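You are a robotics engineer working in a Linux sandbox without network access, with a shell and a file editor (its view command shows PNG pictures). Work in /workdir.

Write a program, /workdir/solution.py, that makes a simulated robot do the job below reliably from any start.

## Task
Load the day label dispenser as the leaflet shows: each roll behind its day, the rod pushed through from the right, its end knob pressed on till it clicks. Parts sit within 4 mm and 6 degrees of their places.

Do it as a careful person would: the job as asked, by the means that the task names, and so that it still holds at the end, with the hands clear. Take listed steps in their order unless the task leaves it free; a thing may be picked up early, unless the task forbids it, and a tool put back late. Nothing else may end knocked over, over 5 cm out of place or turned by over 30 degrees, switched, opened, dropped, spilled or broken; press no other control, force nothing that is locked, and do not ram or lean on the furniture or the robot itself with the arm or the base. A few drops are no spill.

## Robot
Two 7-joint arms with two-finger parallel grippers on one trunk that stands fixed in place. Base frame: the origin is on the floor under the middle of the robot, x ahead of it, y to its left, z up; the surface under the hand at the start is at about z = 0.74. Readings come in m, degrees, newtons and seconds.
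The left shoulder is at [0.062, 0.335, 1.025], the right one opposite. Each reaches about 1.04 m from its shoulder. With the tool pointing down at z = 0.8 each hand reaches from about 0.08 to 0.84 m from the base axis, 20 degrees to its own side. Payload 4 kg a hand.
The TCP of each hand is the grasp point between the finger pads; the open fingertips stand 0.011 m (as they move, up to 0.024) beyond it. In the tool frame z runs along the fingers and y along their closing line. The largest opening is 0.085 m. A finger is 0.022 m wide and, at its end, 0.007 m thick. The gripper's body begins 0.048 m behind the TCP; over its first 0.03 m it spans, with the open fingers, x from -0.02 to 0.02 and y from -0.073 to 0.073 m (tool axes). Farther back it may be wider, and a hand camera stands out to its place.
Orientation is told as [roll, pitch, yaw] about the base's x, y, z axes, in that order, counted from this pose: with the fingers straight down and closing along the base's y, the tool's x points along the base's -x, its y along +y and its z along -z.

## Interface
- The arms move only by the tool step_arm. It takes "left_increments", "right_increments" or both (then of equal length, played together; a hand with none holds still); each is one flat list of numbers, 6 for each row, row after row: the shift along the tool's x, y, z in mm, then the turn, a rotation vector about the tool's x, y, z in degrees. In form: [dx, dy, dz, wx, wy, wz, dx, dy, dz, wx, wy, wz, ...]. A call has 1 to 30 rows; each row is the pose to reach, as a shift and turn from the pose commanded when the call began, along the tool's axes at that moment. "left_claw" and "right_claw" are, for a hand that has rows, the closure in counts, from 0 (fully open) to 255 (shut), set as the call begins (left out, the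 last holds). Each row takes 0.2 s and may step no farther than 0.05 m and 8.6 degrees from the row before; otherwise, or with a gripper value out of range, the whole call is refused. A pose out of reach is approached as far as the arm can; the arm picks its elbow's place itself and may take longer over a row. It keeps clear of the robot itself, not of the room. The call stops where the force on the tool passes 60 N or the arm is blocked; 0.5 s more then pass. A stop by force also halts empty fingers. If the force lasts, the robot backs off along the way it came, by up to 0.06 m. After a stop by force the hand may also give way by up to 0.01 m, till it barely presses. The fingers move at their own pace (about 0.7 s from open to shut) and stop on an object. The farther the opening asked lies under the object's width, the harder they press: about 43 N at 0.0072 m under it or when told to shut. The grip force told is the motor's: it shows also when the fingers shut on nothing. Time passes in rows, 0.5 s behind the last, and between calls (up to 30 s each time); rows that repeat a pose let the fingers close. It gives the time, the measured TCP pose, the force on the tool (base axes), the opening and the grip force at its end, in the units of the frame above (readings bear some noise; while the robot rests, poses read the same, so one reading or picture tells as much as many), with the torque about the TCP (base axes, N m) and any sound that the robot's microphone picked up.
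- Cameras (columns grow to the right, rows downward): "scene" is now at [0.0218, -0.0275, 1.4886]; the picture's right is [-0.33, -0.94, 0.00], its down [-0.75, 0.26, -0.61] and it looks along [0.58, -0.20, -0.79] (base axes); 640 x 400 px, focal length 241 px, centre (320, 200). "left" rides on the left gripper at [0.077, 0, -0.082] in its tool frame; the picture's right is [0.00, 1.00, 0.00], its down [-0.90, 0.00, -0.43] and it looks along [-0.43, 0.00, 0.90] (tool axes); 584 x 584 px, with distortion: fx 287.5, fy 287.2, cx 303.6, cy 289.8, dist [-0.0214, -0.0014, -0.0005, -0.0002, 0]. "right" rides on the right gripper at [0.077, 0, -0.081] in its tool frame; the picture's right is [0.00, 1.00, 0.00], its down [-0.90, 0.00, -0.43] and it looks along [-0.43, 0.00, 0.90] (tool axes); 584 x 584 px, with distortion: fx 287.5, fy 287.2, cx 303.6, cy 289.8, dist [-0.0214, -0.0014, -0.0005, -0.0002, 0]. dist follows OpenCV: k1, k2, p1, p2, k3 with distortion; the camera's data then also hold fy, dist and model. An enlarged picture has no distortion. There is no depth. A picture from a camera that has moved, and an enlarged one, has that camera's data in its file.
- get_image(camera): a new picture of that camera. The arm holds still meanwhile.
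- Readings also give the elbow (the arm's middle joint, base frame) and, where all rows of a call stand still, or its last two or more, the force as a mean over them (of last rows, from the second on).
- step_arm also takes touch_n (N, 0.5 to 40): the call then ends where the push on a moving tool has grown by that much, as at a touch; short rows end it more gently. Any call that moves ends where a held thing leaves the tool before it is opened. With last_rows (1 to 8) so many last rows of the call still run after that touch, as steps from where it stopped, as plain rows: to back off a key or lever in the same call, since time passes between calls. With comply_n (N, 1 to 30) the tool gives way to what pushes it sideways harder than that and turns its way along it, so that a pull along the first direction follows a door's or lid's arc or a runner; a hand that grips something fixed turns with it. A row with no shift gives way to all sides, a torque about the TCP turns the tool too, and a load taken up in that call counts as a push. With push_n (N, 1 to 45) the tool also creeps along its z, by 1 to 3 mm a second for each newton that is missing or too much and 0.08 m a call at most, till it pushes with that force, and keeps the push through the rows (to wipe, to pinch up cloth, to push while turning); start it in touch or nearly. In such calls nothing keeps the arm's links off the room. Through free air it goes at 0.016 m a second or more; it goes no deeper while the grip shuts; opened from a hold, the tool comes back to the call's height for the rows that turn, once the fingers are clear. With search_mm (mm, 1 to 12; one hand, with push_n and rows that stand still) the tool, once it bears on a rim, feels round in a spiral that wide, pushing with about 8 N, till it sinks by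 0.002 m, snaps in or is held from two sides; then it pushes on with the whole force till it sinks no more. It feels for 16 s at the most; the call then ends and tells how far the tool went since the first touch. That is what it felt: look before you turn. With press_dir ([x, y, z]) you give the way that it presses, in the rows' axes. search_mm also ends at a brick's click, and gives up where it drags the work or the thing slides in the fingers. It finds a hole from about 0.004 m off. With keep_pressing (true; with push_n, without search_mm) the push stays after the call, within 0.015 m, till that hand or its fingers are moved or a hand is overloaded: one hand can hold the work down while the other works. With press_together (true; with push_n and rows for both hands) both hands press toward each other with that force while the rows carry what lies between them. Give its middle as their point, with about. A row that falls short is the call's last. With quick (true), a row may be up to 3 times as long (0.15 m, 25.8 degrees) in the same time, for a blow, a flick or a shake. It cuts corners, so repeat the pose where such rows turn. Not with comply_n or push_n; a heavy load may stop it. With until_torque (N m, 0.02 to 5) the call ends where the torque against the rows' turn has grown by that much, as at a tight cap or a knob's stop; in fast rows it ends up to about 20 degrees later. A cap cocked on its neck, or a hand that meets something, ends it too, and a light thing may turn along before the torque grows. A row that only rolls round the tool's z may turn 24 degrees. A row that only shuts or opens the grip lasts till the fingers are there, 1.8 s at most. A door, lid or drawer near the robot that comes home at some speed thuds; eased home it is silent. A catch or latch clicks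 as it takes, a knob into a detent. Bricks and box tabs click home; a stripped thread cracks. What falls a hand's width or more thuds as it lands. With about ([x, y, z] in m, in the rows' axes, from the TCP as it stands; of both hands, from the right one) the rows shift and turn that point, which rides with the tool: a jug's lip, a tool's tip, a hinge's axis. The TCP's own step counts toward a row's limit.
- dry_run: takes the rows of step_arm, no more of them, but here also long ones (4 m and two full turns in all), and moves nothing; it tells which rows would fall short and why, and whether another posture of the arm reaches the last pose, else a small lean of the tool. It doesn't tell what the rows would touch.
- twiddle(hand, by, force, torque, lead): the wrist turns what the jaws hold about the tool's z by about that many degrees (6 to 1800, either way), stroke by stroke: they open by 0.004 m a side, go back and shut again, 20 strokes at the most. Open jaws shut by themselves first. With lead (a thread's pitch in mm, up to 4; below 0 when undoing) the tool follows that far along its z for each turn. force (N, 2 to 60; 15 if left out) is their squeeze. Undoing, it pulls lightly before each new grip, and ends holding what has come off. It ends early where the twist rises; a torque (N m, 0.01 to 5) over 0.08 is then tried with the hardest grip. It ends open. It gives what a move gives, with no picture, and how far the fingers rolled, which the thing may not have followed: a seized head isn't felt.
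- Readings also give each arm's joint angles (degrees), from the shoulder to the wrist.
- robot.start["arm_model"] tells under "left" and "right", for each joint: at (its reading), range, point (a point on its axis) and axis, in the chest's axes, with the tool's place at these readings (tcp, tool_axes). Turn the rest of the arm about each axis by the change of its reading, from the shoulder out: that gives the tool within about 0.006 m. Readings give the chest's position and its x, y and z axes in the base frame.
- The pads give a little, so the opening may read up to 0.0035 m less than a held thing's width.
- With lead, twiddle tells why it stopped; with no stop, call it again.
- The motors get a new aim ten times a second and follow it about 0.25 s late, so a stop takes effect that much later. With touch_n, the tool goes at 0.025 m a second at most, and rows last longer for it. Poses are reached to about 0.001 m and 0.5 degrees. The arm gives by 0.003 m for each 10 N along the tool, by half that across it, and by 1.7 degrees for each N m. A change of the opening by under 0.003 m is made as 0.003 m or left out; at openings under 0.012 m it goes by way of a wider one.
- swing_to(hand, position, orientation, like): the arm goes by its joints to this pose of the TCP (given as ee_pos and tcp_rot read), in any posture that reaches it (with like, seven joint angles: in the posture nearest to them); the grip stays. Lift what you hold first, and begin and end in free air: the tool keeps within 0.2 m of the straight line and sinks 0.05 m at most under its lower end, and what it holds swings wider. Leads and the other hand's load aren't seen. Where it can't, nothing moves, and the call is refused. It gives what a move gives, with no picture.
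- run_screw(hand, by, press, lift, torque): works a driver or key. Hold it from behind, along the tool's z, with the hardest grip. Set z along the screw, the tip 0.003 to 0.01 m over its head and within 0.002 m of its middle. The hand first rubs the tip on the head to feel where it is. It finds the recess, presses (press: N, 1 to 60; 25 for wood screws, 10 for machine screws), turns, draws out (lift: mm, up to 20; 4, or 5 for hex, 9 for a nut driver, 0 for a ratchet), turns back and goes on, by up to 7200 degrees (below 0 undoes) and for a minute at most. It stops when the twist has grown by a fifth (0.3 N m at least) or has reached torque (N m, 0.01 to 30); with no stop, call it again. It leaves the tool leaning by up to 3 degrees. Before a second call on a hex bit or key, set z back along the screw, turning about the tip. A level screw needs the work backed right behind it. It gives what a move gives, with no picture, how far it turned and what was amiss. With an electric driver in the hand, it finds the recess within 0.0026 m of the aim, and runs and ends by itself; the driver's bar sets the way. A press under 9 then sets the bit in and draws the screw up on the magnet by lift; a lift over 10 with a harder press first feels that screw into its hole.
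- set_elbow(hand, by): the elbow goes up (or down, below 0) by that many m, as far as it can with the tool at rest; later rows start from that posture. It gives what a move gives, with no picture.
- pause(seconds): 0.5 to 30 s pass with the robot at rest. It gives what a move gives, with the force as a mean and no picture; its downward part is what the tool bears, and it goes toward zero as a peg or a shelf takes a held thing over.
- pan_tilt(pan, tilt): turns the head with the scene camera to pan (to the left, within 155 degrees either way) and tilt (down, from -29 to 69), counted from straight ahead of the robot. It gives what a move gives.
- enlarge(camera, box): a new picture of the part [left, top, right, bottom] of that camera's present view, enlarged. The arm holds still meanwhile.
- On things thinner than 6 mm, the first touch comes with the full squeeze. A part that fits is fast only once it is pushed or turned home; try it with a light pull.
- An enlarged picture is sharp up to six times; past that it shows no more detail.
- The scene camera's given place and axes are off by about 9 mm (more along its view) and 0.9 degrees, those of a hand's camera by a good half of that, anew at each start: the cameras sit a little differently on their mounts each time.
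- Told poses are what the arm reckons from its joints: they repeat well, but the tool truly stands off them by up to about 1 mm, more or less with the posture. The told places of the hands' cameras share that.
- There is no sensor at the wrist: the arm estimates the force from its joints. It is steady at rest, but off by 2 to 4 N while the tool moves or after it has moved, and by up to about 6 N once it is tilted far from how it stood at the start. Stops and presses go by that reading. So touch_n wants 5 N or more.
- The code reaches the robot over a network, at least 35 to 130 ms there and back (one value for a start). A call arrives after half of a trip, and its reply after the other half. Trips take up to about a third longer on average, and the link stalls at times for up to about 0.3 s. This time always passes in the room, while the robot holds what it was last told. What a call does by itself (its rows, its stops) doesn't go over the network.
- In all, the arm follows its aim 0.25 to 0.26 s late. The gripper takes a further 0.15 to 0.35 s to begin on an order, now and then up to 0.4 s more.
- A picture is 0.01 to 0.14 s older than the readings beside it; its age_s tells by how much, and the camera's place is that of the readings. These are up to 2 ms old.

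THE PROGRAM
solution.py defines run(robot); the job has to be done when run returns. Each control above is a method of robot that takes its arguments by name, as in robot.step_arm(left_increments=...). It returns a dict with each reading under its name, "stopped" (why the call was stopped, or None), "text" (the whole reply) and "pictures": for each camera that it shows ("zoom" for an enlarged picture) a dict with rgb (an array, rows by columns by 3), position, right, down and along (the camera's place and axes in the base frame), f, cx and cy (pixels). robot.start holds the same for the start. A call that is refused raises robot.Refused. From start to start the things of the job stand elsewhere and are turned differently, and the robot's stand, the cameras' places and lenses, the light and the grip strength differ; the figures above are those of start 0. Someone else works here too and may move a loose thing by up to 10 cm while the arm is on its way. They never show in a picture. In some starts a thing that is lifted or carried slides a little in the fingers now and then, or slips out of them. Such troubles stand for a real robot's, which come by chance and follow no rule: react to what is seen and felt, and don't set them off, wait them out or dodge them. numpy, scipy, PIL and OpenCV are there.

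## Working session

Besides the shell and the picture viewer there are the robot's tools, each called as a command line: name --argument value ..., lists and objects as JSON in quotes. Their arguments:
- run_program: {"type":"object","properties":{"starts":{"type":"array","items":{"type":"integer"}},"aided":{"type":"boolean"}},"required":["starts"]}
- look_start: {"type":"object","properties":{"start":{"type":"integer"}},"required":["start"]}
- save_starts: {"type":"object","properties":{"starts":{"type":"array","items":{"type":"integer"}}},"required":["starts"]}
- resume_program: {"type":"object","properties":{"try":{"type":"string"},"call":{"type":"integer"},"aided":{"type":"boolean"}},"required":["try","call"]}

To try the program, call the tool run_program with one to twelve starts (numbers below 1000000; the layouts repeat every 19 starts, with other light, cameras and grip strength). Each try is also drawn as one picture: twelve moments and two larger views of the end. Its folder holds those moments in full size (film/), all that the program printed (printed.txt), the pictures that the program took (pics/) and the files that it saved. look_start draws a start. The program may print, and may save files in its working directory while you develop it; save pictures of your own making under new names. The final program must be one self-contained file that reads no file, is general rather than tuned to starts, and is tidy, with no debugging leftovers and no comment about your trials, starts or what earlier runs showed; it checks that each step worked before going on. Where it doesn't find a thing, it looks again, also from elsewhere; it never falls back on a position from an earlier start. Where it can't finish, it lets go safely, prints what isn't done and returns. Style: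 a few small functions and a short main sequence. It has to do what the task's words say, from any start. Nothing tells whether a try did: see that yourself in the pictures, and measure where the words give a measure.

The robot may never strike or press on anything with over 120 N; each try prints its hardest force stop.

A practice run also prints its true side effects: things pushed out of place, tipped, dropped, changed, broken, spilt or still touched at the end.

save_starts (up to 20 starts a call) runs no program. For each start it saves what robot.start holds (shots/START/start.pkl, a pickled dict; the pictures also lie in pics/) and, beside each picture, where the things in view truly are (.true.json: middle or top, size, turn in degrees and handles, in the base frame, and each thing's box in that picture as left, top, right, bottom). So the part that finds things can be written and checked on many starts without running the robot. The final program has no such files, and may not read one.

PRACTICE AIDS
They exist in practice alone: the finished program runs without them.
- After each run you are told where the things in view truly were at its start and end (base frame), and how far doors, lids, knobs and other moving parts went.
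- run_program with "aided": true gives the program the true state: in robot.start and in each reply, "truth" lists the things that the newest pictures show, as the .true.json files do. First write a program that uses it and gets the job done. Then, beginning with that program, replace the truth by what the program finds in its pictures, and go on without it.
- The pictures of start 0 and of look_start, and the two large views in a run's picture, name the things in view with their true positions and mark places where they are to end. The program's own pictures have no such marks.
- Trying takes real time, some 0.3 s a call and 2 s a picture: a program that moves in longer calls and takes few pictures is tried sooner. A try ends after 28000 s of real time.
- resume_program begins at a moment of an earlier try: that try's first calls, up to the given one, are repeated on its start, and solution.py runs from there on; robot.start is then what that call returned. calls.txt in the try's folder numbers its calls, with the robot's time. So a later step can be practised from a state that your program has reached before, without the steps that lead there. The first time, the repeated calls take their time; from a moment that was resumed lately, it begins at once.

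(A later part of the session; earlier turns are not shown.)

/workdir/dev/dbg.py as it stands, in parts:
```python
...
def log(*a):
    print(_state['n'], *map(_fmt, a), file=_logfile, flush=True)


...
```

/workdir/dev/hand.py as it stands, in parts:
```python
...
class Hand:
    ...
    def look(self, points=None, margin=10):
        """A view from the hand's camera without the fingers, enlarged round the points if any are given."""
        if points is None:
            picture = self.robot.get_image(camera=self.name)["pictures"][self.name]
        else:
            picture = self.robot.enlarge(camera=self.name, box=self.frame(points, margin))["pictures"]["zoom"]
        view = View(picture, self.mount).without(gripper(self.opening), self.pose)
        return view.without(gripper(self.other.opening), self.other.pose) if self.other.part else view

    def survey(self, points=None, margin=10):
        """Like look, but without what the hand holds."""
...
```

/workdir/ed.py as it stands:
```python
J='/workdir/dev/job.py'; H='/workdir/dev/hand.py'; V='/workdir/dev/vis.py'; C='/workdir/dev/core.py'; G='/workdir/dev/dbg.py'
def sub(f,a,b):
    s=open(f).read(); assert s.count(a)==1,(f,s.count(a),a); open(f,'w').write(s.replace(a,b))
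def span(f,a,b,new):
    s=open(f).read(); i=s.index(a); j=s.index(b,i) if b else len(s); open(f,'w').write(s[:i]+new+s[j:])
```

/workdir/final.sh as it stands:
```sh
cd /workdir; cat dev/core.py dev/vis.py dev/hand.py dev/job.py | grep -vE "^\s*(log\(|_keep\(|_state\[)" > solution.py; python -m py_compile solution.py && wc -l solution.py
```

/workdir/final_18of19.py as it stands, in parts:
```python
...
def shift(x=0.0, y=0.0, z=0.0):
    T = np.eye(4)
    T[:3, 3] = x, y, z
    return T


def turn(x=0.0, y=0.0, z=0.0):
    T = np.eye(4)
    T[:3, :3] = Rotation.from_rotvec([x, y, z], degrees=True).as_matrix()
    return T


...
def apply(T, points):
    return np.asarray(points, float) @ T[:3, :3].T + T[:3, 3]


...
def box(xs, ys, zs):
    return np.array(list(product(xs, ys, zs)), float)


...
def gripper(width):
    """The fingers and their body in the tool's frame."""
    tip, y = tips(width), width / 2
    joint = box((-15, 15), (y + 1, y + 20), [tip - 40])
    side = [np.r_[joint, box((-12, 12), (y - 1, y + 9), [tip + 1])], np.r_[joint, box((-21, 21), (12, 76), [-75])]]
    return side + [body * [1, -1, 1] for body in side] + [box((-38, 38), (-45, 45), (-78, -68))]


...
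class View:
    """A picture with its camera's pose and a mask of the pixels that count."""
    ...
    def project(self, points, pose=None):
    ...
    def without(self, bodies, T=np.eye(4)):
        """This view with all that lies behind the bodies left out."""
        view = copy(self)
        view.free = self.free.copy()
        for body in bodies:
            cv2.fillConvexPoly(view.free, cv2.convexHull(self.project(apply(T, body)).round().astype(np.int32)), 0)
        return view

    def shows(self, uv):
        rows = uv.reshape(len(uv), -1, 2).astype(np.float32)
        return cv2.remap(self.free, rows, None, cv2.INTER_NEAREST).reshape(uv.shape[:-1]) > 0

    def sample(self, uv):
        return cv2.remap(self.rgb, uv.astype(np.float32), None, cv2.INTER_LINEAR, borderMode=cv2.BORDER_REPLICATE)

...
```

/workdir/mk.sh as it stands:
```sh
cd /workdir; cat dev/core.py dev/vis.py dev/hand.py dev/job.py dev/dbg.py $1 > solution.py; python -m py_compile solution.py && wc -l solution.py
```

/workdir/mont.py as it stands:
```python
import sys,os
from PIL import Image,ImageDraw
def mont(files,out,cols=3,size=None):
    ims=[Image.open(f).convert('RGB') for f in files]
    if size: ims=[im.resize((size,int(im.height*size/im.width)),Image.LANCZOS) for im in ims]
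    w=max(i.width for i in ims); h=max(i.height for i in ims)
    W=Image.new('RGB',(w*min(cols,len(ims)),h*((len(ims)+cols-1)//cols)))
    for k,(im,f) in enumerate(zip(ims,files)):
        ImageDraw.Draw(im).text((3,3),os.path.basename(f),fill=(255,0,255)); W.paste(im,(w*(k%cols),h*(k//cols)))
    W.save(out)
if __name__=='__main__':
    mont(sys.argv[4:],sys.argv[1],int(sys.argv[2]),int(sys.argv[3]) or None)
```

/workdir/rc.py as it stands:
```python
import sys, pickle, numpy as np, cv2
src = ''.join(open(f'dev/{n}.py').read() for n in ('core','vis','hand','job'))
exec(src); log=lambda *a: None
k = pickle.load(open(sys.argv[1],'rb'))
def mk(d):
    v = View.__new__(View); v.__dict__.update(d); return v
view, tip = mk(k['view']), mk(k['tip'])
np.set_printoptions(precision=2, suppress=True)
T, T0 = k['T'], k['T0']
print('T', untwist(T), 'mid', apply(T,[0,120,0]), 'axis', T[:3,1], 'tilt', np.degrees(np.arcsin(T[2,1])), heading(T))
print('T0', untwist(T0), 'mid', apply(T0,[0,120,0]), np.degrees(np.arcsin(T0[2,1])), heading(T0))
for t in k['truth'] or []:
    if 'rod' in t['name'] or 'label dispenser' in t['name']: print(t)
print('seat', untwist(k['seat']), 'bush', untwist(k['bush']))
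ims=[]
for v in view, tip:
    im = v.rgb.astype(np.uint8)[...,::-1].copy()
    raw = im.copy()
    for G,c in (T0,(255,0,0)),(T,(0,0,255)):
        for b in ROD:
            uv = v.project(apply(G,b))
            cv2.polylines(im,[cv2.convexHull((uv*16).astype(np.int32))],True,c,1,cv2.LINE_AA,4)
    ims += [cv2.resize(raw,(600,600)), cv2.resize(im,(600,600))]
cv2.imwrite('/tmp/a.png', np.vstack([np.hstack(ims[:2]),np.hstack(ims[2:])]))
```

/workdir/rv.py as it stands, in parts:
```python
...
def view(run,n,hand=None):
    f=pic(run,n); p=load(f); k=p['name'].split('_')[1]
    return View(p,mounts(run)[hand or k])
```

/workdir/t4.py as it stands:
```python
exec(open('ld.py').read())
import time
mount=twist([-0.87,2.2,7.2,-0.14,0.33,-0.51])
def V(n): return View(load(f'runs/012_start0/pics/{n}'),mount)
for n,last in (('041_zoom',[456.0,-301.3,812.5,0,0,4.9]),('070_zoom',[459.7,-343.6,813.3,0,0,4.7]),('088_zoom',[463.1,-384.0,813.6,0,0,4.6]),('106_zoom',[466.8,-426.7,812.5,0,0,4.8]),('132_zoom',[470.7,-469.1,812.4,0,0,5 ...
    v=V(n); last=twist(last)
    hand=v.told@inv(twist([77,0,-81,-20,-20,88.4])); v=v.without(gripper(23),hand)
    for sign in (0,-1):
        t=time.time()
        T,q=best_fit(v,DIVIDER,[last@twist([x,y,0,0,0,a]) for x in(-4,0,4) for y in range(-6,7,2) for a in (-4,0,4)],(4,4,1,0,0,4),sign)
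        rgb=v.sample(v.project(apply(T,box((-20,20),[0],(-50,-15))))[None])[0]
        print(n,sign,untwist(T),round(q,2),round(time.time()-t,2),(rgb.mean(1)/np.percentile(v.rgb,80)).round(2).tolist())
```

View /tmp/a.png

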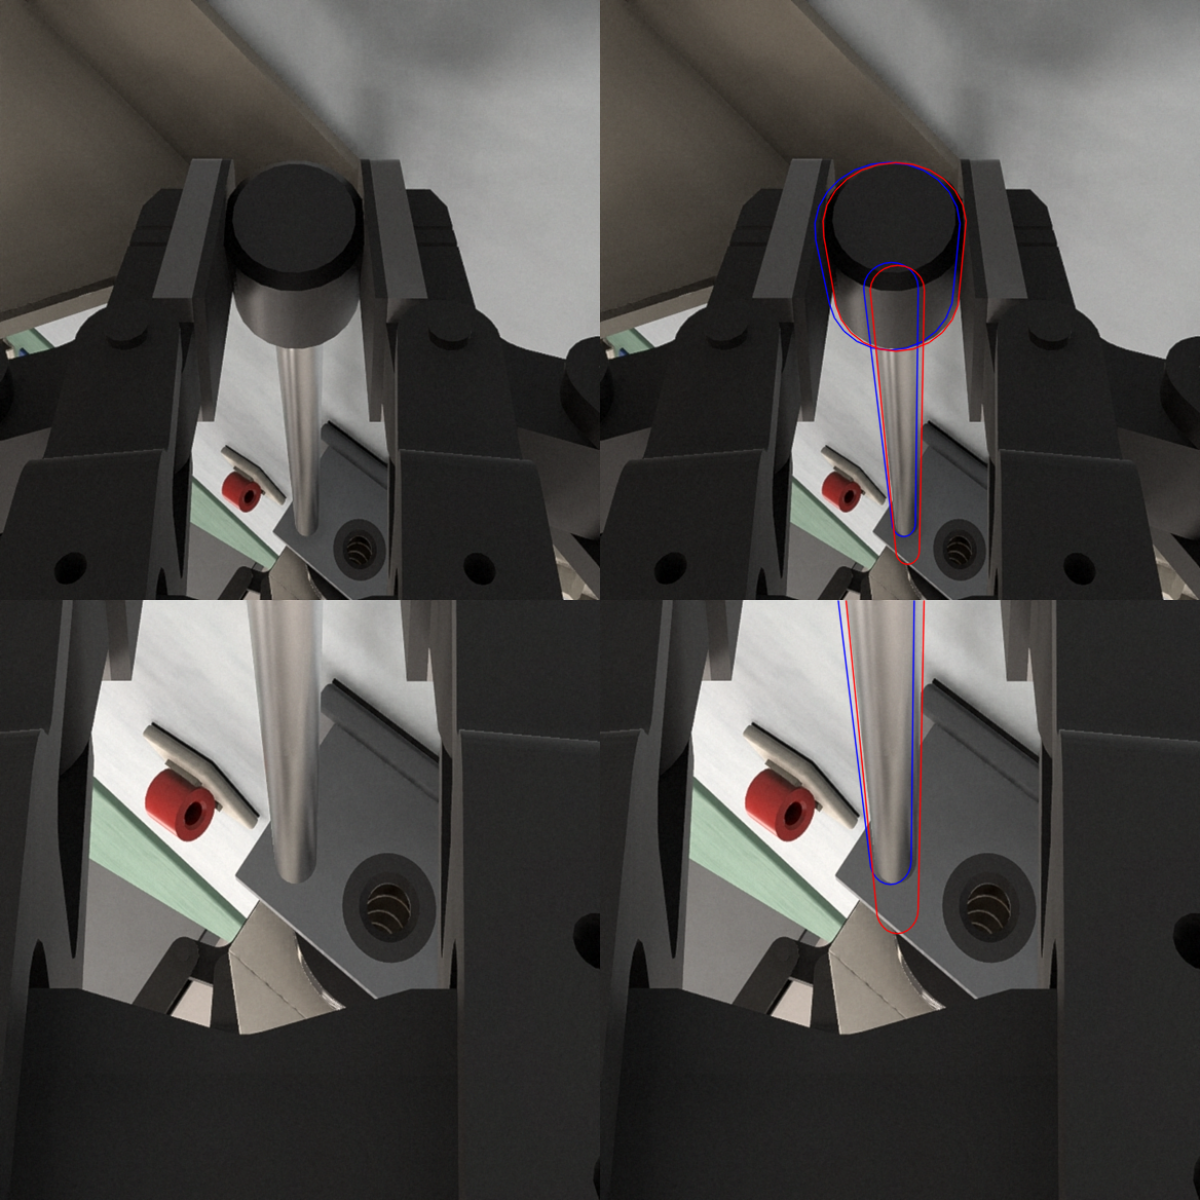

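```bash
cd /workdir; cat >> rc.py <<'EOF'
Th = shift(*(T-T0)[:3,3]) @ T0
angles=np.arange(-10, 7, 0.025)
poses = [Th @ turn(x=a) for a in angles]
uv = tip.project([apply(G, box(np.arange(-1.5, 1.6, 0.25), [252], [4.9])) for G in poses])
level = np.log(tip.sample(uv).mean(1) + 10)
change = norm(gaussian_filter1d(level, 4, axis=0, order=1), axis=1) * tip.shows(uv).all(1)
for i in range(200,560,6): print(f'{angles[i]:.2f} {change[i]:.4f}', np.exp(level[i])-10)
EOF
python rc.py runs/061_start2011/rodcase.pkl | tail -60; ls runs | tail -70; ls runs/055_start2011/pics | head -3; cat runs/055_start2011/pics/$(ls runs/055_start2011/pics | grep zoom.json | head -1)
```

```text
-5.00 0.0010 [138.45 131.09 123.45]
-4.85 0.0002 [138.13 131.17 123.08]
-4.70 0.0001 [138.48 131.46 123.37]
-4.55 0.0009 [138.36 131.28 123.03]
-4.40 0.0010 [137.03 130.58 122.39]
-4.25 0.0011 [137.33 130.88 123.05]
-4.10 0.0015 [136.4  129.61 121.71]
-3.95 0.0024 [135.77 128.51 120.51]
-3.80 0.0035 [134.06 127.27 119.14]
-3.65 0.0030 [131.53 125.28 117.73]
-3.50 0.0026 [131.01 124.38 116.51]
-3.35 0.0020 [129.88 122.96 115.32]
-3.20 0.0015 [129.58 123.42 115.01]
-3.05 0.0018 [128.22 121.69 113.52]
-2.90 0.0006 [128.87 122.3  113.92]
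-2.75 0.0033 [127.01 120.84 113.22]
-2.60 0.0031 [125.74 119.2  111.92]
-2.45 0.0020 [123.46 117.46 109.85]
-2.30 0.0007 [123.91 117.92 110.37]
-2.15 0.0003 [124.06 117.93 110.59]
-2.00 0.0006 [124.14 118.42 110.47]
-1.85 0.0006 [123.3  117.24 109.63]
-1.70 0.0014 [123.73 117.58 109.97]
-1.55 0.0017 [124.14 118.3  110.95]
-1.40 0.0023 [122.51 116.14 108.84]
-1.25 0.0013 [121.92 116.36 108.99]
-1.10 0.0023 [120.71 114.51 107.65]
-0.95 0.0005 [120.19 114.08 107.32]
-0.80 0.0000 [119.96 115.14 108.31]
-0.65 0.0000 [119.16 113.33 106.52]
-0.50 0.0000 [118.51 113.25 106.29]
-0.35 0.0000 [117.47 112.19 105.37]
-0.20 0.0000 [118.07 112.06 106.12]
-0.05 0.0000 [117.02 112.16 105.68]
0.10 0.0000 [95.42 94.38 91.73]
0.25 0.0000 [91.9  91.75 91.49]
0.40 0.0000 [92.55 92.51 92.41]
0.55 0.0000 [92.04 91.65 91.59]
0.70 0.0000 [91.42 91.77 91.46]
0.85 0.0000 [92.44 92.4  92.78]
1.00 0.0000 [93.09 92.87 92.64]
1.15 0.0000 [92.46 92.17 92.61]
1.30 0.0000 [92.15 92.29 91.97]
1.45 0.0000 [92.68 92.92 92.68]
1.60 0.0000 [92.15 92.12 91.84]
1.75 0.0000 [90.48 90.29 91.31]
1.90 0.0000 [102.   101.57 100.95]
2.05 0.0000 [119.02 116.86 115.15]
2.20 0.0000 [122.55 119.05 115.34]
2.35 0.0443 [122.75 117.97 113.2 ]
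2.50 0.0557 [86.61 82.04 76.95]
2.65 0.0082 [81.98 76.58 70.62]
2.80 0.0182 [84.1  79.12 72.78]
2.95 0.0366 [94.5  88.34 81.52]
3.10 0.0430 [111.56 103.58  95.15]
3.25 0.0329 [132.93 124.18 113.13]
3.40 0.0025 [143.79 134.42 123.58]
3.55 0.0151 [135.86 126.72 115.71]
3.70 0.0132 [127.14 118.81 108.65]
3.85 0.0012 [123.34 115.18 105.18]
046_start218
047_start218
048_start200
049_start218
050_start200
051_start201
051_start202
051_start204
051_start205
051_start207
051_start209
051_start210
051_start212
052_start1007
052_start1008
052_start1009
052_start1010
052_start1011
052_start1012
052_start1013
052_start1014
052_start1015
053_start1016
053_start1017
053_start1018
053_start1019
053_start1020
053_start1021
053_start1022
053_start1023
053_start1024
053_start1025
054_start2000
054_start2001
054_start2002
054_start2003
054_start2004
054_start2005
054_start2006
054_start2007
054_start2008
054_start2009
054_start2010
054_start2011
055_start1012
055_start2001
055_start2011
056_start2001
057_start3002
057_start3003
057_start3004
057_start3005
057_start3006
057_start3007
057_start3008
057_start3009
057_start3010
058_start3011
058_start3012
058_start3013
058_start3014
058_start3015
058_start3016
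058_start3017
058_start3018
058_start3019
058_start3020
059_start3012
060_start3012
061_start2011
000_left.json
000_left.png
000_right.json
{"position": [0.6833, 0.0983, 1.0663], "right": [-0.0022, -1.0, -0.0036], "down": [-0.8997, 0.0004, 0.4364], "along": [-0.4364, 0.0042, -0.8997], "f": 633.9, "cx": 275.0, "cy": 507.9, "age_s": 0.087}
```

```bash
cd /workdir; python - <<'EOF'
from ed import *
sub(H,'''        view = View(picture, self.mount).without(gripper(self.opening), self.pose)
        return view.without(gripper(self.other.opening), self.other.pose) if self.other.part else view
''','''        view = View(picture, self.mount).without(gripper(self.opening), self.pose)
        offered = self.other.part and not self.part
        return view.without(gripper(self.other.opening), self.other.pose) if offered else view
''')
EOF
grep -n "\.look(\|\.survey(" dev/job.py; sh mk.sh dev/t4.py
```

```text
20:        yield hand, hand.survey()
35:    return fit_strip(hand.survey(apply(job.base, STRIP_CORNERS)).without(seats), job.base)
78:            views.append(hand.look(apply(job.base, STRIP_CORNERS), 20))
98:        close = hand.survey(apply(stand, box((-35, 35), (-145, 145), (0, 84))))
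115:            close = hand.survey(np.r_[part.corners(T), part.corners(spot)])
131:        close = hand.survey(part.corners(guesses[0]), 20)
158:        views.append(hand.survey(part.corners(T), 20).without(taller))
166:    return hand.look(apply(T, DIVIDER[0]), margin)
279:    view = hand.look(part.corners(T))
348:        giver.adopt(*measure(giver.look(part.corners(giver.carried()), 20), part, giver.slides(), (3, 3, 3, 4, 4, 4)))
453:    view = hand.look(apply(T, DIVIDER_EDGE[0]), 30)
470:    view = hand.look(hand.part.corners(T), 15)
472:        return hand.adopt(*fit_held_rod(view, hand.look(apply(T, [[0, 253, 0]]), 40), T))
489:    view = hand.look(part.corners(seat), 20)
568:    bush, support = best_fit(hand.survey(apply(expected, BUSH[0]), 15), BUSH, guesses, (3, 0, 3, 0, 0, 0), 1)
1734 solution.py
```

resume_program --try "055_start2011" --call 328 --aided true

```text
start 2011: the program ran to its end; ended at 553 s after 32 calls; force stops 0; side effects: none; picture: runs/062_start2011/film.png
truly, at the start (base frame, m): label dispenser middle [0.668, 0.119, 0.768], turned -65.0 degrees; roll divider middle [0.426, -0.046, 0.786], turned -87.0 degrees; roll divider middle [0.428, -0.088, 0.786], turned -87.0 degrees; roll divider middle [0.43, -0.13, 0.786], turned -87.0 degrees; roll divider middle [0.432, -0.172, 0.786], turned -87.0 degrees; roll divider middle [0.434, -0.214, 0.786], turned -87.0 degrees; roll divider middle [0.436, -0.256, 0.786], turned -87.0 degrees; monday label roll middle [0.5, 0.22, 0.773], turned -88.0 degrees; tuesday label roll middle [0.515, 0.053, 0.773], turned -88.0 degrees; wednesday label roll middle [0.485, 0.388, 0.773], turned -88.0 degrees; thursday label roll middle [0.51, 0.109, 0.773], turned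 -88.0 degrees; friday label roll middle [0.49, 0.332, 0.773], turned -88.0 degrees; saturday label roll middle [0.505, 0.164, 0.773], turned -88.0 degrees; sunday label roll middle [0.495, 0.276, 0.773], turned -88.0 degrees; dispenser rod middle [0.693, -0.201, 0.767], turned 165.0 degrees; end knob middle [0.698, 0.349, 0.76], turned -32.0 degrees
truly, at the end (base frame, m): label dispenser middle [0.668, 0.12, 0.768], turned -65.0 degrees; roll divider middle [0.643, 0.194, 0.788], turned -65.0 degrees; roll divider middle [0.657, 0.166, 0.788], turned -65.0 degrees; roll divider middle [0.671, 0.138, 0.788], turned -65.0 degrees; roll divider middle [0.683, 0.11, 0.788], turned -65.0 degrees; roll divider middle [0.696, 0.081, 0.788], turned -65.0 degrees; roll divider middle [0.708, 0.053, 0.788], turned -65.0 degrees; monday label roll middle [0.639, 0.208, 0.776], turned -155.0 degrees; tuesday label roll middle [0.651, 0.179, 0.776], turned -155.0 degrees; wednesday label roll middle [0.665, 0.153, 0.776], turned -155.0 degrees; thursday label roll middle [0.677, 0.123, 0.776], turned -155.0 degrees; friday label roll middle [0.691, 0.096, 0.776], turned -155.0 degrees; saturday label roll middle [0.704, 0.068, 0.776], turned -155.0 degrees; sunday label roll middle [0.717, 0.04, 0.776], turned -155.0 degrees; dispenser rod middle [0.679, 0.118, 0.777], turned -155.0 degrees; end knob middle [0.698, 0.349, 0.76], turned -32.0 degrees
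```

```bash
cd /workdir; cat runs/062_start2011/log.txt; sh final.sh; python chk.py | tail -7; awk 'length>120' solution.py; grep -n "log(\|_keep\|_state" solution.py
```

```text
4 choose rod False [right 23 43.5] [663.0 -318.8 767.4 0.00 0.00 -15.5]
7 sight right 1.00 [677.9 121.8 740.2 0.00 0.00 25.1]
9 hover rod right 23 43.5 0.94 [662.8 -317.6 765.5 0.00 0.00 -15.0] [-0.56 1.04 -1.9 0.00 0.00 0.59]
11 reach rod [-0.05 -0.01 -0.66 0.08 -0.00 -0.05]
12 grip 22.9
17 reach dispenser [-0.24 0.45 0.32 0.10 0.10 0.02]
18 grip 74.0
20 held rod 0.90 22.9 [-0.53 3.2 -0.69 0.15 -0.00 0.02]
21 bush 1.00 [-0.31 -0.00 -0.70 0.00 0.00 -0.00]
26 rod [0 0] 0.32
27 home [-0.00 4.9 -0.75 0.03 -0.04 0.16]
29 thread True
1576 solution.py
unused local pinch distance
undefined set()
unused {'SIDE_WALL', 'run'}
longest [(25, 'pick'), (20, 'fit'), (19, 'pass_over'), (18, 'solve_mount'), (18, 'push_through'), (18, 'play'), (18, 'cap'), (16, 'seek')] 165
unused methods {'__init__', '__iter__'}
unknown attrs set()
dups set()
332:    off = ((hue - colour[0] + 180) % 360 - 180) / 14, np.log((val + 0.01) / colour[1]) / 0.55
502:    level = np.log(view.sample(uv).mean(1) + 10)
```

run_program --starts '[4009,4010,4011,4012,4013,4014,4015,4016,4017,4018]'

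```text
start 4009: the program ran to its end; ended at 731 s after 433 calls; force stops 0; side effects: none; picture: runs/063_start4009/film.png
truly, at the start (base frame, m): label dispenser middle [0.562, -0.042, 0.768], turned -94.0 degrees; roll divider middle [0.457, -0.3, 0.786], turned -86.0 degrees; roll divider middle [0.46, -0.342, 0.786], turned -86.0 degrees; roll divider middle [0.463, -0.384, 0.786], turned -86.0 degrees; roll divider middle [0.466, -0.426, 0.786], turned -86.0 degrees; roll divider middle [0.469, -0.468, 0.786], turned -86.0 degrees; roll divider middle [0.472, -0.51, 0.786], turned -86.0 degrees; monday label roll middle [0.412, 0.025, 0.773], turned -88.0 degrees; tuesday label roll middle [0.393, -0.142, 0.773], turned -88.0 degrees; wednesday label roll middle [0.432, 0.192, 0.773], turned -88.0 degrees; thursday label roll middle [0.399, -0.086, 0.773], turned -88.0 degrees; friday label roll middle [0.425, 0.136, 0.773], turned -88.0 degrees; saturday label roll middle [0.406, -0.031, 0.773], turned -88.0 degrees; sunday label roll middle [0.419, 0.081, 0.773], turned -88.0 degrees; dispenser rod middle [0.719, -0.186, 0.767], turned -172.0 degrees; end knob middle [0.676, 0.178, 0.76], turned -26.0 degrees
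truly, at the end (base frame, m): label dispenser middle [0.562, -0.036, 0.768], turned -94.0 degrees; roll divider middle [0.576, 0.041, 0.788], turned -94.0 degrees; roll divider middle [0.574, 0.01, 0.788], turned -94.0 degrees; roll divider middle [0.573, -0.021, 0.788], turned -94.0 degrees; roll divider middle [0.566, -0.114, 0.788], turned -94.0 degrees; roll divider middle [0.568, -0.083, 0.788], turned -94.0 degrees; monday label roll middle [0.576, 0.056, 0.776], turned -3.0 degrees; tuesday label roll middle [0.574, 0.025, 0.776], turned -4.0 degrees; wednesday label roll middle [0.572, -0.005, 0.776], turned -5.0 degrees; thursday label roll middle [0.572, -0.037, 0.776], turned 176.0 degrees; friday label roll middle [0.57, -0.069, 0.776], turned 176.0 degrees; saturday label roll middle [0.569, -0.098, 0.776], turned 176.0 degrees; sunday label roll middle [0.566, -0.13, 0.776], turned 175.0 degrees; dispenser rod middle [0.571, -0.043, 0.777], turned -4.0 degrees; end knob middle [0.58, 0.091, 0.777], turned -4.0 degrees; divider stand middle [0.464, -0.403, 0.751], turned -85.0 degrees

start 4010: the program ran to its end; ended at 618 s after 396 calls; force stops 0; side effects: none; picture: runs/063_start4010/film.png
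truly, at the start (base frame, m): label dispenser middle [0.65, 0.094, 0.768], turned -101.0 degrees; roll divider middle [0.6, -0.152, 0.786], turned -98.0 degrees; roll divider middle [0.594, -0.194, 0.786], turned -98.0 degrees; roll divider middle [0.588, -0.235, 0.786], turned -98.0 degrees; roll divider middle [0.582, -0.277, 0.786], turned -98.0 degrees; roll divider middle [0.577, -0.318, 0.786], turned -98.0 degrees; roll divider middle [0.571, -0.36, 0.786], turned -98.0 degrees; monday label roll middle [0.513, 0.107, 0.773], turned -88.0 degrees; tuesday label roll middle [0.511, -0.061, 0.773], turned -88.0 degrees; wednesday label roll middle [0.515, 0.275, 0.773], turned -89.0 degrees; thursday label roll middle [0.512, -0.005, 0.773], turned -89.0 degrees; friday label roll middle [0.515, 0.219, 0.773], turned -88.0 degrees; saturday label roll middle [0.513, 0.051, 0.773], turned -88.0 degrees; sunday label roll middle [0.514, 0.163, 0.773], turned -89.0 degrees; dispenser rod middle [0.724, -0.182, 0.767], turned -157.0 degrees; end knob middle [0.728, 0.311, 0.76], turned -26.0 degrees
truly, at the end (base frame, m): label dispenser middle [0.65, 0.1, 0.768], turned -101.0 degrees; roll divider middle [0.673, 0.175, 0.788], turned -101.0 degrees; roll divider middle [0.668, 0.145, 0.788], turned -101.0 degrees; roll divider middle [0.662, 0.114, 0.788], turned -101.0 degrees; roll divider middle [0.656, 0.084, 0.788], turned -101.0 degrees; roll divider middle [0.65, 0.053, 0.788], turned -101.0 degrees; roll divider middle [0.644, 0.022, 0.788], turned -101.0 degrees; monday label roll middle [0.676, 0.19, 0.775], turned 167.0 degrees; tuesday label roll middle [0.67, 0.16, 0.776], turned -10.0 degrees; wednesday label roll middle [0.666, 0.128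, 0.776], turned -11.0 degrees; thursday label roll middle [0.66, 0.098, 0.776], turned 169.0 degrees; friday label roll middle [0.655, 0.067, 0.776], turned 169.0 degrees; saturday label roll middle [0.649, 0.038, 0.776], turned 170.0 degrees; sunday label roll middle [0.644, 0.007, 0.776], turned 169.0 degrees; dispenser rod middle [0.658, 0.093, 0.777], turned -11.0 degrees; end knob middle [0.683, 0.225, 0.777], turned -10.0 degrees

start 4011: the program ran to its end; ended at 634 s after 400 calls; force stops 0; side effects: none; picture: runs/063_start4011/film.png
truly, at the start (base frame, m): label dispenser middle [0.608, 0.096, 0.768], turned -93.0 degrees; roll divider middle [0.534, -0.094, 0.786], turned -97.0 degrees; roll divider middle [0.528, -0.136, 0.786], turned -97.0 degrees; roll divider middle [0.523, -0.177, 0.786], turned -97.0 degrees; roll divider middle [0.517, -0.219, 0.786], turned -97.0 degrees; roll divider middle [0.512, -0.261, 0.786], turned -97.0 degrees; roll divider middle [0.506, -0.302, 0.786], turned -97.0 degrees; monday label roll middle [0.463, 0.159, 0.773], turned -87.0 degrees; tuesday label roll middle [0.459, -0.009, 0.773], turned -89.0 degrees; wednesday label roll middle [0.468, 0.327, 0.773], turned -89.0 degrees; thursday label roll middle [0.46, 0.047, 0.773], turned -89.0 degrees; friday label roll middle [0.466, 0.271, 0.773], turned -87.0 degrees; saturday label roll middle [0.462, 0.103, 0.773], turned -87.0 degrees; sunday label roll middle [0.465, 0.215, 0.773], turned -89.0 degrees; dispenser rod middle [0.729, -0.228, 0.767], turned 178.0 degrees; end knob middle [0.754, 0.254, 0.76], turned -6.0 degrees
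truly, at the end (base frame, m): label dispenser middle [0.608, 0.103, 0.768], turned -93.0 degrees; roll divider middle [0.621, 0.18, 0.788], turned -93.0 degrees; roll divider middle [0.619, 0.149, 0.788], turned -93.0 degrees; roll divider middle [0.619, 0.118, 0.788], turned -93.0 degrees; roll divider middle [0.616, 0.087, 0.788], turned -93.0 degrees; roll divider middle [0.613, 0.025, 0.788], turned -93.0 degrees; roll divider middle [0.615, 0.056, 0.788], turned -93.0 degrees; monday label roll middle [0.62, 0.196, 0.776], turned -3.0 degrees; tuesday label roll middle [0.618, 0.164, 0.776], turned -3.0 degrees; wednesday label roll middle [0.617, 0.134, 0.776], turned -3.0 degrees; thursday label roll middle [0.618, 0.102, 0.776], turned 178.0 degrees; friday label roll middle [0.617, 0.072, 0.776], turned 177.0 degrees; saturday label roll middle [0.615, 0.041, 0.776], turned 177.0 degrees; sunday label roll middle [0.612, 0.01, 0.775], turned 175.0 degrees; dispenser rod middle [0.616, 0.096, 0.777], turned 177.0 degrees; end knob middle [0.623, 0.229, 0.777], turned -3.0 degrees

start 4012: the program ran to its end; ended at 693 s after 409 calls; force stops 0; side effects: none; picture: runs/063_start4012/film.png
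truly, at the start (base frame, m): label dispenser middle [0.61, 0.026, 0.768], turned -92.0 degrees; roll divider middle [0.515, -0.191, 0.786], turned -96.0 degrees; roll divider middle [0.511, -0.232, 0.786], turned -96.0 degrees; roll divider middle [0.506, -0.274, 0.786], turned -96.0 degrees; roll divider middle [0.502, -0.316, 0.786], turned -96.0 degrees; roll divider middle [0.498, -0.358, 0.786], turned -96.0 degrees; roll divider middle [0.494, -0.4, 0.786], turned -96.0 degrees; monday label roll middle [0.419, 0.07, 0.773], turned -86.0 degrees; tuesday label roll middle [0.444, -0.096, 0.773], turned -86.0 degrees; wednesday label roll middle [0.394, 0.236, 0.773], turned -86.0 degrees; thursday label roll middle [0.436, -0.041, 0.773], turned -86.0 degrees; friday label roll middle [0.402, 0.181, 0.773], turned -86.0 degrees; saturday label roll middle [0.427, 0.014, 0.773], turned -86.0 degrees; sunday label roll middle [0.411, 0.125, 0.773], turned -86.0 degrees; dispenser rod middle [0.638, -0.277, 0.767], turned -171.0 degrees; end knob middle [0.537, 0.19, 0.76], turned -10.0 degrees
truly, at the end (base frame, m): label dispenser middle [0.608, 0.033, 0.768], turned -98.0 degrees; roll divider middle [0.629, 0.108, 0.788], turned -98.0 degrees; roll divider middle [0.607, -0.045, 0.788], turned -98.0 degrees; roll divider middle [0.624, 0.078, 0.788], turned -98.0 degrees; roll divider middle [0.619, 0.047, 0.788], turned -98.0 degrees; roll divider middle [0.615, 0.016, 0.788], turned -98.0 degrees; roll divider middle [0.61, -0.015, 0.788], turned -98.0 degrees; monday label roll middle [0.629, 0.123, 0.776], turned -9.0 degrees; tuesday label roll middle [0.626, 0.093, 0.776], turned -8.0 degrees; wednesday label roll middle [0.622, 0.062, 0.776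], turned 172.0 degrees; thursday label roll middle [0.619, 0.031, 0.776], turned 172.0 degrees; friday label roll middle [0.614, 0.0, 0.776], turned 172.0 degrees; saturday label roll middle [0.61, -0.031, 0.776], turned 172.0 degrees; sunday label roll middle [0.605, -0.06, 0.776], turned 172.0 degrees; dispenser rod middle [0.616, 0.025, 0.777], turned 172.0 degrees; end knob middle [0.635, 0.158, 0.777], turned -8.0 degrees

start 4013: the program ran to its end; ended at 798 s after 483 calls; force stops 0; side effects: none; picture: runs/063_start4013/film.png
truly, at the start (base frame, m): label dispenser middle [0.649, -0.075, 0.768], turned -95.0 degrees; roll divider middle [0.602, -0.265, 0.786], turned -71.0 degrees; roll divider middle [0.616, -0.305, 0.786], turned -71.0 degrees; roll divider middle [0.63, -0.344, 0.786], turned -71.0 degrees; roll divider middle [0.643, -0.384, 0.786], turned -71.0 degrees; roll divider middle [0.657, -0.424, 0.786], turned -71.0 degrees; roll divider middle [0.671, -0.463, 0.786], turned -71.0 degrees; monday label roll middle [0.49, 0.023, 0.773], turned -88.0 degrees; tuesday label roll middle [0.491, -0.145, 0.773], turned -88.0 degrees; wednesday label roll middle [0.489, 0.191, 0.773], turned -89.0 degrees; thursday label roll middle [0.49, -0.089, 0.773], turned -89.0 degrees; friday label roll middle [0.489, 0.135, 0.773], turned -88.0 degrees; saturday label roll middle [0.49, -0.033, 0.773], turned -88.0 degrees; sunday label roll middle [0.49, 0.079, 0.773], turned -89.0 degrees; dispenser rod middle [0.784, -0.349, 0.767], turned -170.0 degrees; end knob middle [0.617, 0.224, 0.76], turned -27.0 degrees
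truly, at the end (base frame, m): label dispenser middle [0.641, -0.065, 0.768], turned -91.0 degrees; roll divider middle [0.651, 0.013, 0.788], turned -91.0 degrees; roll divider middle [0.651, -0.018, 0.788], turned -90.0 degrees; roll divider middle [0.65, -0.049, 0.788], turned -91.0 degrees; roll divider middle [0.65, -0.08, 0.788], turned -91.0 degrees; roll divider middle [0.649, -0.142, 0.788], turned -91.0 degrees; roll divider middle [0.65, -0.111, 0.788], turned -91.0 degrees; monday label roll middle [0.651, 0.028, 0.776], turned -1.0 degrees; tuesday label roll middle [0.652, -0.003, 0.776], turned 179.0 degrees; wednesday label roll middle [0.652, -0.034, 0.776], turned 179.0 degrees; thursday label roll middle [0.651, -0.064, 0.776], turned 178.0 degrees; friday label roll middle [0.651, -0.095, 0.776], turned 179.0 degrees; saturday label roll middle [0.65, -0.126, 0.776], turned 179.0 degrees; sunday label roll middle [0.65, -0.158, 0.776], turned 179.0 degrees; dispenser rod middle [0.65, -0.071, 0.777], turned -1.0 degrees; end knob middle [0.652, 0.063, 0.777], turned -1.0 degrees

start 4014: the program ran to its end; ended at 931 s after 531 calls; force stops 0; side effects: none; picture: runs/063_start4014/film.png
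truly, at the start (base frame, m): label dispenser middle [0.589, 0.196, 0.768], turned -87.0 degrees; roll divider middle [0.511, -0.097, 0.786], turned -99.0 degrees; roll divider middle [0.504, -0.138, 0.786], turned -99.0 degrees; roll divider middle [0.497, -0.18, 0.786], turned -99.0 degrees; roll divider middle [0.491, -0.221, 0.786], turned -99.0 degrees; roll divider middle [0.484, -0.263, 0.786], turned -99.0 degrees; roll divider middle [0.478, -0.304, 0.786], turned -99.0 degrees; monday label roll middle [0.417, 0.234, 0.773], turned 0.0 degrees; tuesday label roll middle [0.436, 0.067, 0.773], turned 0.0 degrees; wednesday label roll middle [0.397, 0.401, 0.773], turned 0.0 degrees; thursday label roll middle [0.43, 0.123, 0.773], turned 0.0 degrees; friday label roll middle [0.404, 0.345, 0.773], turned 0.0 degrees; saturday label roll middle [0.423, 0.178, 0.773], turned 0.0 degrees; sunday label roll middle [0.41, 0.289, 0.773], turned 0.0 degrees; dispenser rod middle [0.637, -0.154, 0.767], turned 162.0 degrees; end knob middle [0.563, 0.364, 0.76], turned -35.0 degrees
truly, at the end (base frame, m): label dispenser middle [0.591, 0.199, 0.768], turned -94.0 degrees; roll divider middle [0.607, 0.276, 0.788], turned 86.0 degrees; roll divider middle [0.604, 0.245, 0.788], turned -94.0 degrees; roll divider middle [0.602, 0.214, 0.788], turned -94.0 degrees; roll divider middle [0.599, 0.183, 0.788], turned -94.0 degrees; roll divider middle [0.597, 0.153, 0.788], turned -94.0 degrees; roll divider middle [0.595, 0.121, 0.788], turned -94.0 degrees; monday label roll middle [0.607, 0.293, 0.776], turned -4.0 degrees; tuesday label roll middle [0.606, 0.26, 0.776], turned -3.0 degrees; wednesday label roll middle [0.603, 0.23, 0.776], turned -4.0 degrees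; thursday label roll middle [0.601, 0.199, 0.776], turned 175.0 degrees; friday label roll middle [0.599, 0.166, 0.776], turned -4.0 degrees; saturday label roll middle [0.597, 0.136, 0.776], turned 176.0 degrees; sunday label roll middle [0.595, 0.106, 0.776], turned 176.0 degrees; dispenser rod middle [0.6, 0.193, 0.777], turned 176.0 degrees; end knob middle [0.61, 0.326, 0.777], turned -4.0 degrees

start 4015: the program ran to its end; ended at 640 s after 401 calls; force stops 0; side effects: none; picture: runs/063_start4015/film.png
truly, at the start (base frame, m): label dispenser middle [0.544, 0.114, 0.768], turned -98.0 degrees; roll divider middle [0.421, -0.147, 0.786], turned -62.0 degrees; roll divider middle [0.441, -0.184, 0.786], turned -62.0 degrees; roll divider middle [0.461, -0.221, 0.786], turned -62.0 degrees; roll divider middle [0.481, -0.258, 0.786], turned -62.0 degrees; roll divider middle [0.501, -0.295, 0.786], turned -62.0 degrees; roll divider middle [0.52, -0.332, 0.786], turned -62.0 degrees; monday label roll middle [0.405, 0.253, 0.773], turned 0.0 degrees; tuesday label roll middle [0.389, 0.086, 0.773], turned 0.0 degrees; wednesday label roll middle [0.42, 0.42, 0.773], turned 0.0 degrees; thursday label roll middle [0.394, 0.142, 0.773], turned 0.0 degrees; friday label roll middle [0.415, 0.365, 0.773], turned 0.0 degrees; saturday label roll middle [0.4, 0.197, 0.773], turned 0.0 degrees; sunday label roll middle [0.41, 0.309, 0.773], turned 0.0 degrees; dispenser rod middle [0.694, -0.117, 0.767], turned -171.0 degrees; end knob middle [0.564, 0.305, 0.76], turned 3.0 degrees
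truly, at the end (base frame, m): label dispenser middle [0.545, 0.115, 0.768], turned -98.0 degrees; roll divider middle [0.564, 0.19, 0.788], turned -98.0 degrees; roll divider middle [0.561, 0.16, 0.788], turned -98.0 degrees; roll divider middle [0.556, 0.129, 0.788], turned -98.0 degrees; roll divider middle [0.552, 0.098, 0.788], turned -98.0 degrees; roll divider middle [0.547, 0.067, 0.788], turned -98.0 degrees; roll divider middle [0.545, 0.037, 0.788], turned -98.0 degrees; monday label roll middle [0.566, 0.205, 0.776], turned -8.0 degrees; tuesday label roll middle [0.561, 0.175, 0.776], turned -7.0 degrees; wednesday label roll middle [0.558, 0.143, 0.776], turned 172.0 degrees; thursday label roll middle [0.554, 0.113, 0.776], turned 172.0 degrees; friday label roll middle [0.55, 0.082, 0.776], turned 172.0 degrees; saturday label roll middle [0.546, 0.051, 0.776], turned 171.0 degrees; sunday label roll middle [0.542, 0.021, 0.776], turned 172.0 degrees; dispenser rod middle [0.553, 0.107, 0.777], turned 172.0 degrees; end knob middle [0.571, 0.24, 0.777], turned -8.0 degrees

start 4016: the program ran to its end; ended at 637 s after 405 calls; force stops 0; side effects: none; picture: runs/063_start4016/film.png
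truly, at the start (base frame, m): label dispenser middle [0.615, 0.196, 0.768], turned -111.0 degrees; roll divider middle [0.577, -0.075, 0.786], turned -79.0 degrees; roll divider middle [0.585, -0.116, 0.786], turned -79.0 degrees; roll divider middle [0.593, -0.157, 0.786], turned -79.0 degrees; roll divider middle [0.601, -0.198, 0.786], turned -79.0 degrees; roll divider middle [0.609, -0.24, 0.786], turned -79.0 degrees; roll divider middle [0.618, -0.281, 0.786], turned -79.0 degrees; monday label roll middle [0.446, 0.292, 0.773], turned -88.0 degrees; tuesday label roll middle [0.444, 0.124, 0.773], turned -88.0 degrees; wednesday label roll middle [0.448, 0.46, 0.773], turned -89.0 degrees; thursday label roll middle [0.444, 0.18, 0.773], turned -89.0 degrees; friday label roll middle [0.447, 0.404, 0.773], turned -88.0 degrees; saturday label roll middle [0.445, 0.236, 0.773], turned -88.0 degrees; sunday label roll middle [0.446, 0.348, 0.773], turned -89.0 degrees; dispenser rod middle [0.769, -0.062, 0.767], turned 176.0 degrees; end knob middle [0.638, 0.447, 0.76], turned -36.0 degrees
truly, at the end (base frame, m): label dispenser middle [0.616, 0.201, 0.768], turned -111.0 degrees; roll divider middle [0.653, 0.269, 0.788], turned -111.0 degrees; roll divider middle [0.641, 0.241, 0.788], turned -111.0 degrees; roll divider middle [0.609, 0.154, 0.788], turned -111.0 degrees; roll divider middle [0.631, 0.212, 0.788], turned -111.0 degrees; roll divider middle [0.619, 0.183, 0.788], turned -111.0 degrees; roll divider middle [0.597, 0.125, 0.788], turned -111.0 degrees; monday label roll middle [0.657, 0.284, 0.776], turned -21.0 degrees; tuesday label roll middle [0.646, 0.256, 0.776], turned -20.0 degrees; wednesday label roll middle [0.635, 0.226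, 0.776], turned -20.0 degrees; thursday label roll middle [0.627, 0.196, 0.776], turned 160.0 degrees; friday label roll middle [0.616, 0.168, 0.776], turned 160.0 degrees; saturday label roll middle [0.605, 0.138, 0.776], turned 159.0 degrees; sunday label roll middle [0.595, 0.11, 0.776], turned 159.0 degrees; dispenser rod middle [0.623, 0.192, 0.777], turned 159.0 degrees; end knob middle [0.67, 0.317, 0.777], turned -21.0 degrees

start 4017: the program ran to its end; ended at 663 s after 409 calls; force stops 0; side effects: none; picture: runs/063_start4017/film.png
truly, at the start (base frame, m): label dispenser middle [0.714, -0.016, 0.768], turned -82.0 degrees; roll divider middle [0.544, -0.28, 0.786], turned -60.0 degrees; roll divider middle [0.565, -0.316, 0.786], turned -60.0 degrees; roll divider middle [0.586, -0.353, 0.786], turned -60.0 degrees; roll divider middle [0.608, -0.389, 0.786], turned -60.0 degrees; roll divider middle [0.629, -0.425, 0.786], turned -60.0 degrees; roll divider middle [0.65, -0.461, 0.786], turned -60.0 degrees; monday label roll middle [0.534, 0.096, 0.773], turned -86.0 degrees; tuesday label roll middle [0.523, -0.072, 0.773], turned -86.0 degrees; wednesday label roll middle [0.544, 0.263, 0.773], turned -88.0 degrees; thursday label roll middle [0.526, -0.016, 0.773], turned -88.0 degrees; friday label roll middle [0.541, 0.208, 0.773], turned -86.0 degrees; saturday label roll middle [0.53, 0.04, 0.773], turned -86.0 degrees; sunday label roll middle [0.537, 0.152, 0.773], turned -90.0 degrees; dispenser rod middle [0.751, -0.361, 0.767], turned 173.0 degrees; end knob middle [0.799, 0.205, 0.76], turned 17.0 degrees
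truly, at the end (base frame, m): label dispenser middle [0.71, -0.013, 0.768], turned -91.0 degrees; roll divider middle [0.718, -0.091, 0.788], turned -91.0 degrees; roll divider middle [0.722, 0.064, 0.788], turned -91.0 degrees; roll divider middle [0.721, 0.033, 0.788], turned -92.0 degrees; roll divider middle [0.718, -0.059, 0.788], turned -92.0 degrees; monday label roll middle [0.724, 0.081, 0.776], turned -1.0 degrees; tuesday label roll middle [0.72, 0.05, 0.776], turned -1.0 degrees; wednesday label roll middle [0.722, 0.017, 0.776], turned 179.0 degrees; thursday label roll middle [0.722, -0.012, 0.775], turned 176.0 degrees; friday label roll middle [0.719, -0.044, 0.776], turned 178.0 degrees; saturday label roll middle [0.719, -0.075, 0.776], turned 178.0 degrees; sunday label roll middle [0.718, -0.106, 0.776], turned 178.0 degrees; dispenser rod middle [0.72, -0.019, 0.777], turned 179.0 degrees; end knob middle [0.723, 0.115, 0.777], turned -1.0 degrees; divider stand middle [0.597, -0.37, 0.751], turned -60.0 degrees; roll rest middle [0.534, 0.096, 0.746], turned -94.0 degrees

start 4018: the program ran to its end; ended at 646 s after 405 calls; force stops 0; side effects: none; picture: runs/063_start4018/film.png
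truly, at the start (base frame, m): label dispenser middle [0.536, 0.175, 0.768], turned -95.0 degrees; roll divider middle [0.525, 0.0, 0.786], turned -100.0 degrees; roll divider middle [0.518, -0.041, 0.786], turned -100.0 degrees; roll divider middle [0.511, -0.082, 0.786], turned -100.0 degrees; roll divider middle [0.504, -0.124, 0.786], turned -100.0 degrees; roll divider middle [0.496, -0.165, 0.786], turned -100.0 degrees; roll divider middle [0.489, -0.206, 0.786], turned -100.0 degrees; monday label roll middle [0.403, 0.267, 0.773], turned 0.0 degrees; tuesday label roll middle [0.399, 0.099, 0.773], turned 0.0 degrees; wednesday label roll middle [0.408, 0.435, 0.773], turned 0.0 degrees; thursday label roll middle [0.4, 0.155, 0.773], turned 0.0 degrees; friday label roll middle [0.407, 0.379, 0.773], turned 0.0 degrees; saturday label roll middle [0.402, 0.211, 0.773], turned 0.0 degrees; sunday label roll middle [0.405, 0.323, 0.773], turned 0.0 degrees; dispenser rod middle [0.669, -0.048, 0.767], turned 174.0 degrees; end knob middle [0.589, 0.398, 0.76], turned -2.0 degrees
truly, at the end (base frame, m): label dispenser middle [0.537, 0.181, 0.768], turned -95.0 degrees; roll divider middle [0.554, 0.257, 0.788], turned -95.0 degrees; roll divider middle [0.54, 0.103, 0.788], turned -95.0 degrees; roll divider middle [0.55, 0.227, 0.788], turned -95.0 degrees; roll divider middle [0.548, 0.195, 0.788], turned -95.0 degrees; roll divider middle [0.545, 0.165, 0.788], turned -95.0 degrees; roll divider middle [0.543, 0.134, 0.788], turned -95.0 degrees; monday label roll middle [0.554, 0.273, 0.775], turned 173.0 degrees; tuesday label roll middle [0.55, 0.242, 0.776], turned -5.0 degrees; wednesday label roll middle [0.547, 0.212, 0.776], turned -4.0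 degrees; thursday label roll middle [0.547, 0.18, 0.776], turned 176.0 degrees; friday label roll middle [0.546, 0.149, 0.776], turned 175.0 degrees; saturday label roll middle [0.542, 0.118, 0.776], turned 174.0 degrees; sunday label roll middle [0.539, 0.087, 0.776], turned 175.0 degrees; dispenser rod middle [0.546, 0.174, 0.777], turned 175.0 degrees; end knob middle [0.557, 0.307, 0.777], turned -5.0 degrees
```

```bash
cd /workdir; for d in runs/063_*; do echo $d $(grep -c get_image $d/calls.txt) $(cat $d/printed.txt | head -3) $(grep get_image $d/calls.txt | awk '{print $1}' | tr '\n' ' '); done; python mont.py /tmp/a.png 2 600 $(ls runs/063_start4009/pics/*.png | tail -2) $(ls runs/063_start4017/pics/*.png | tail -2)
```

```text
runs/063_start4009 6 2 4 49 52 58 68
runs/063_start4010 6 2 4 47 50 54 64
runs/063_start4011 6 2 4 49 54 60 70
runs/063_start4012 6 2 4 47 50 56 66
runs/063_start4013 7 2 4 47 50 56 66 409
runs/063_start4014 15 2 4 49 52 56 66 96 110 123 132 141 146 154 165 180
runs/063_start4015 6 2 4 51 54 58 68
runs/063_start4016 6 2 4 49 52 58 67
runs/063_start4017 6 2 4 45 48 56 65
runs/063_start4018 6 2 4 51 55 61 71
```

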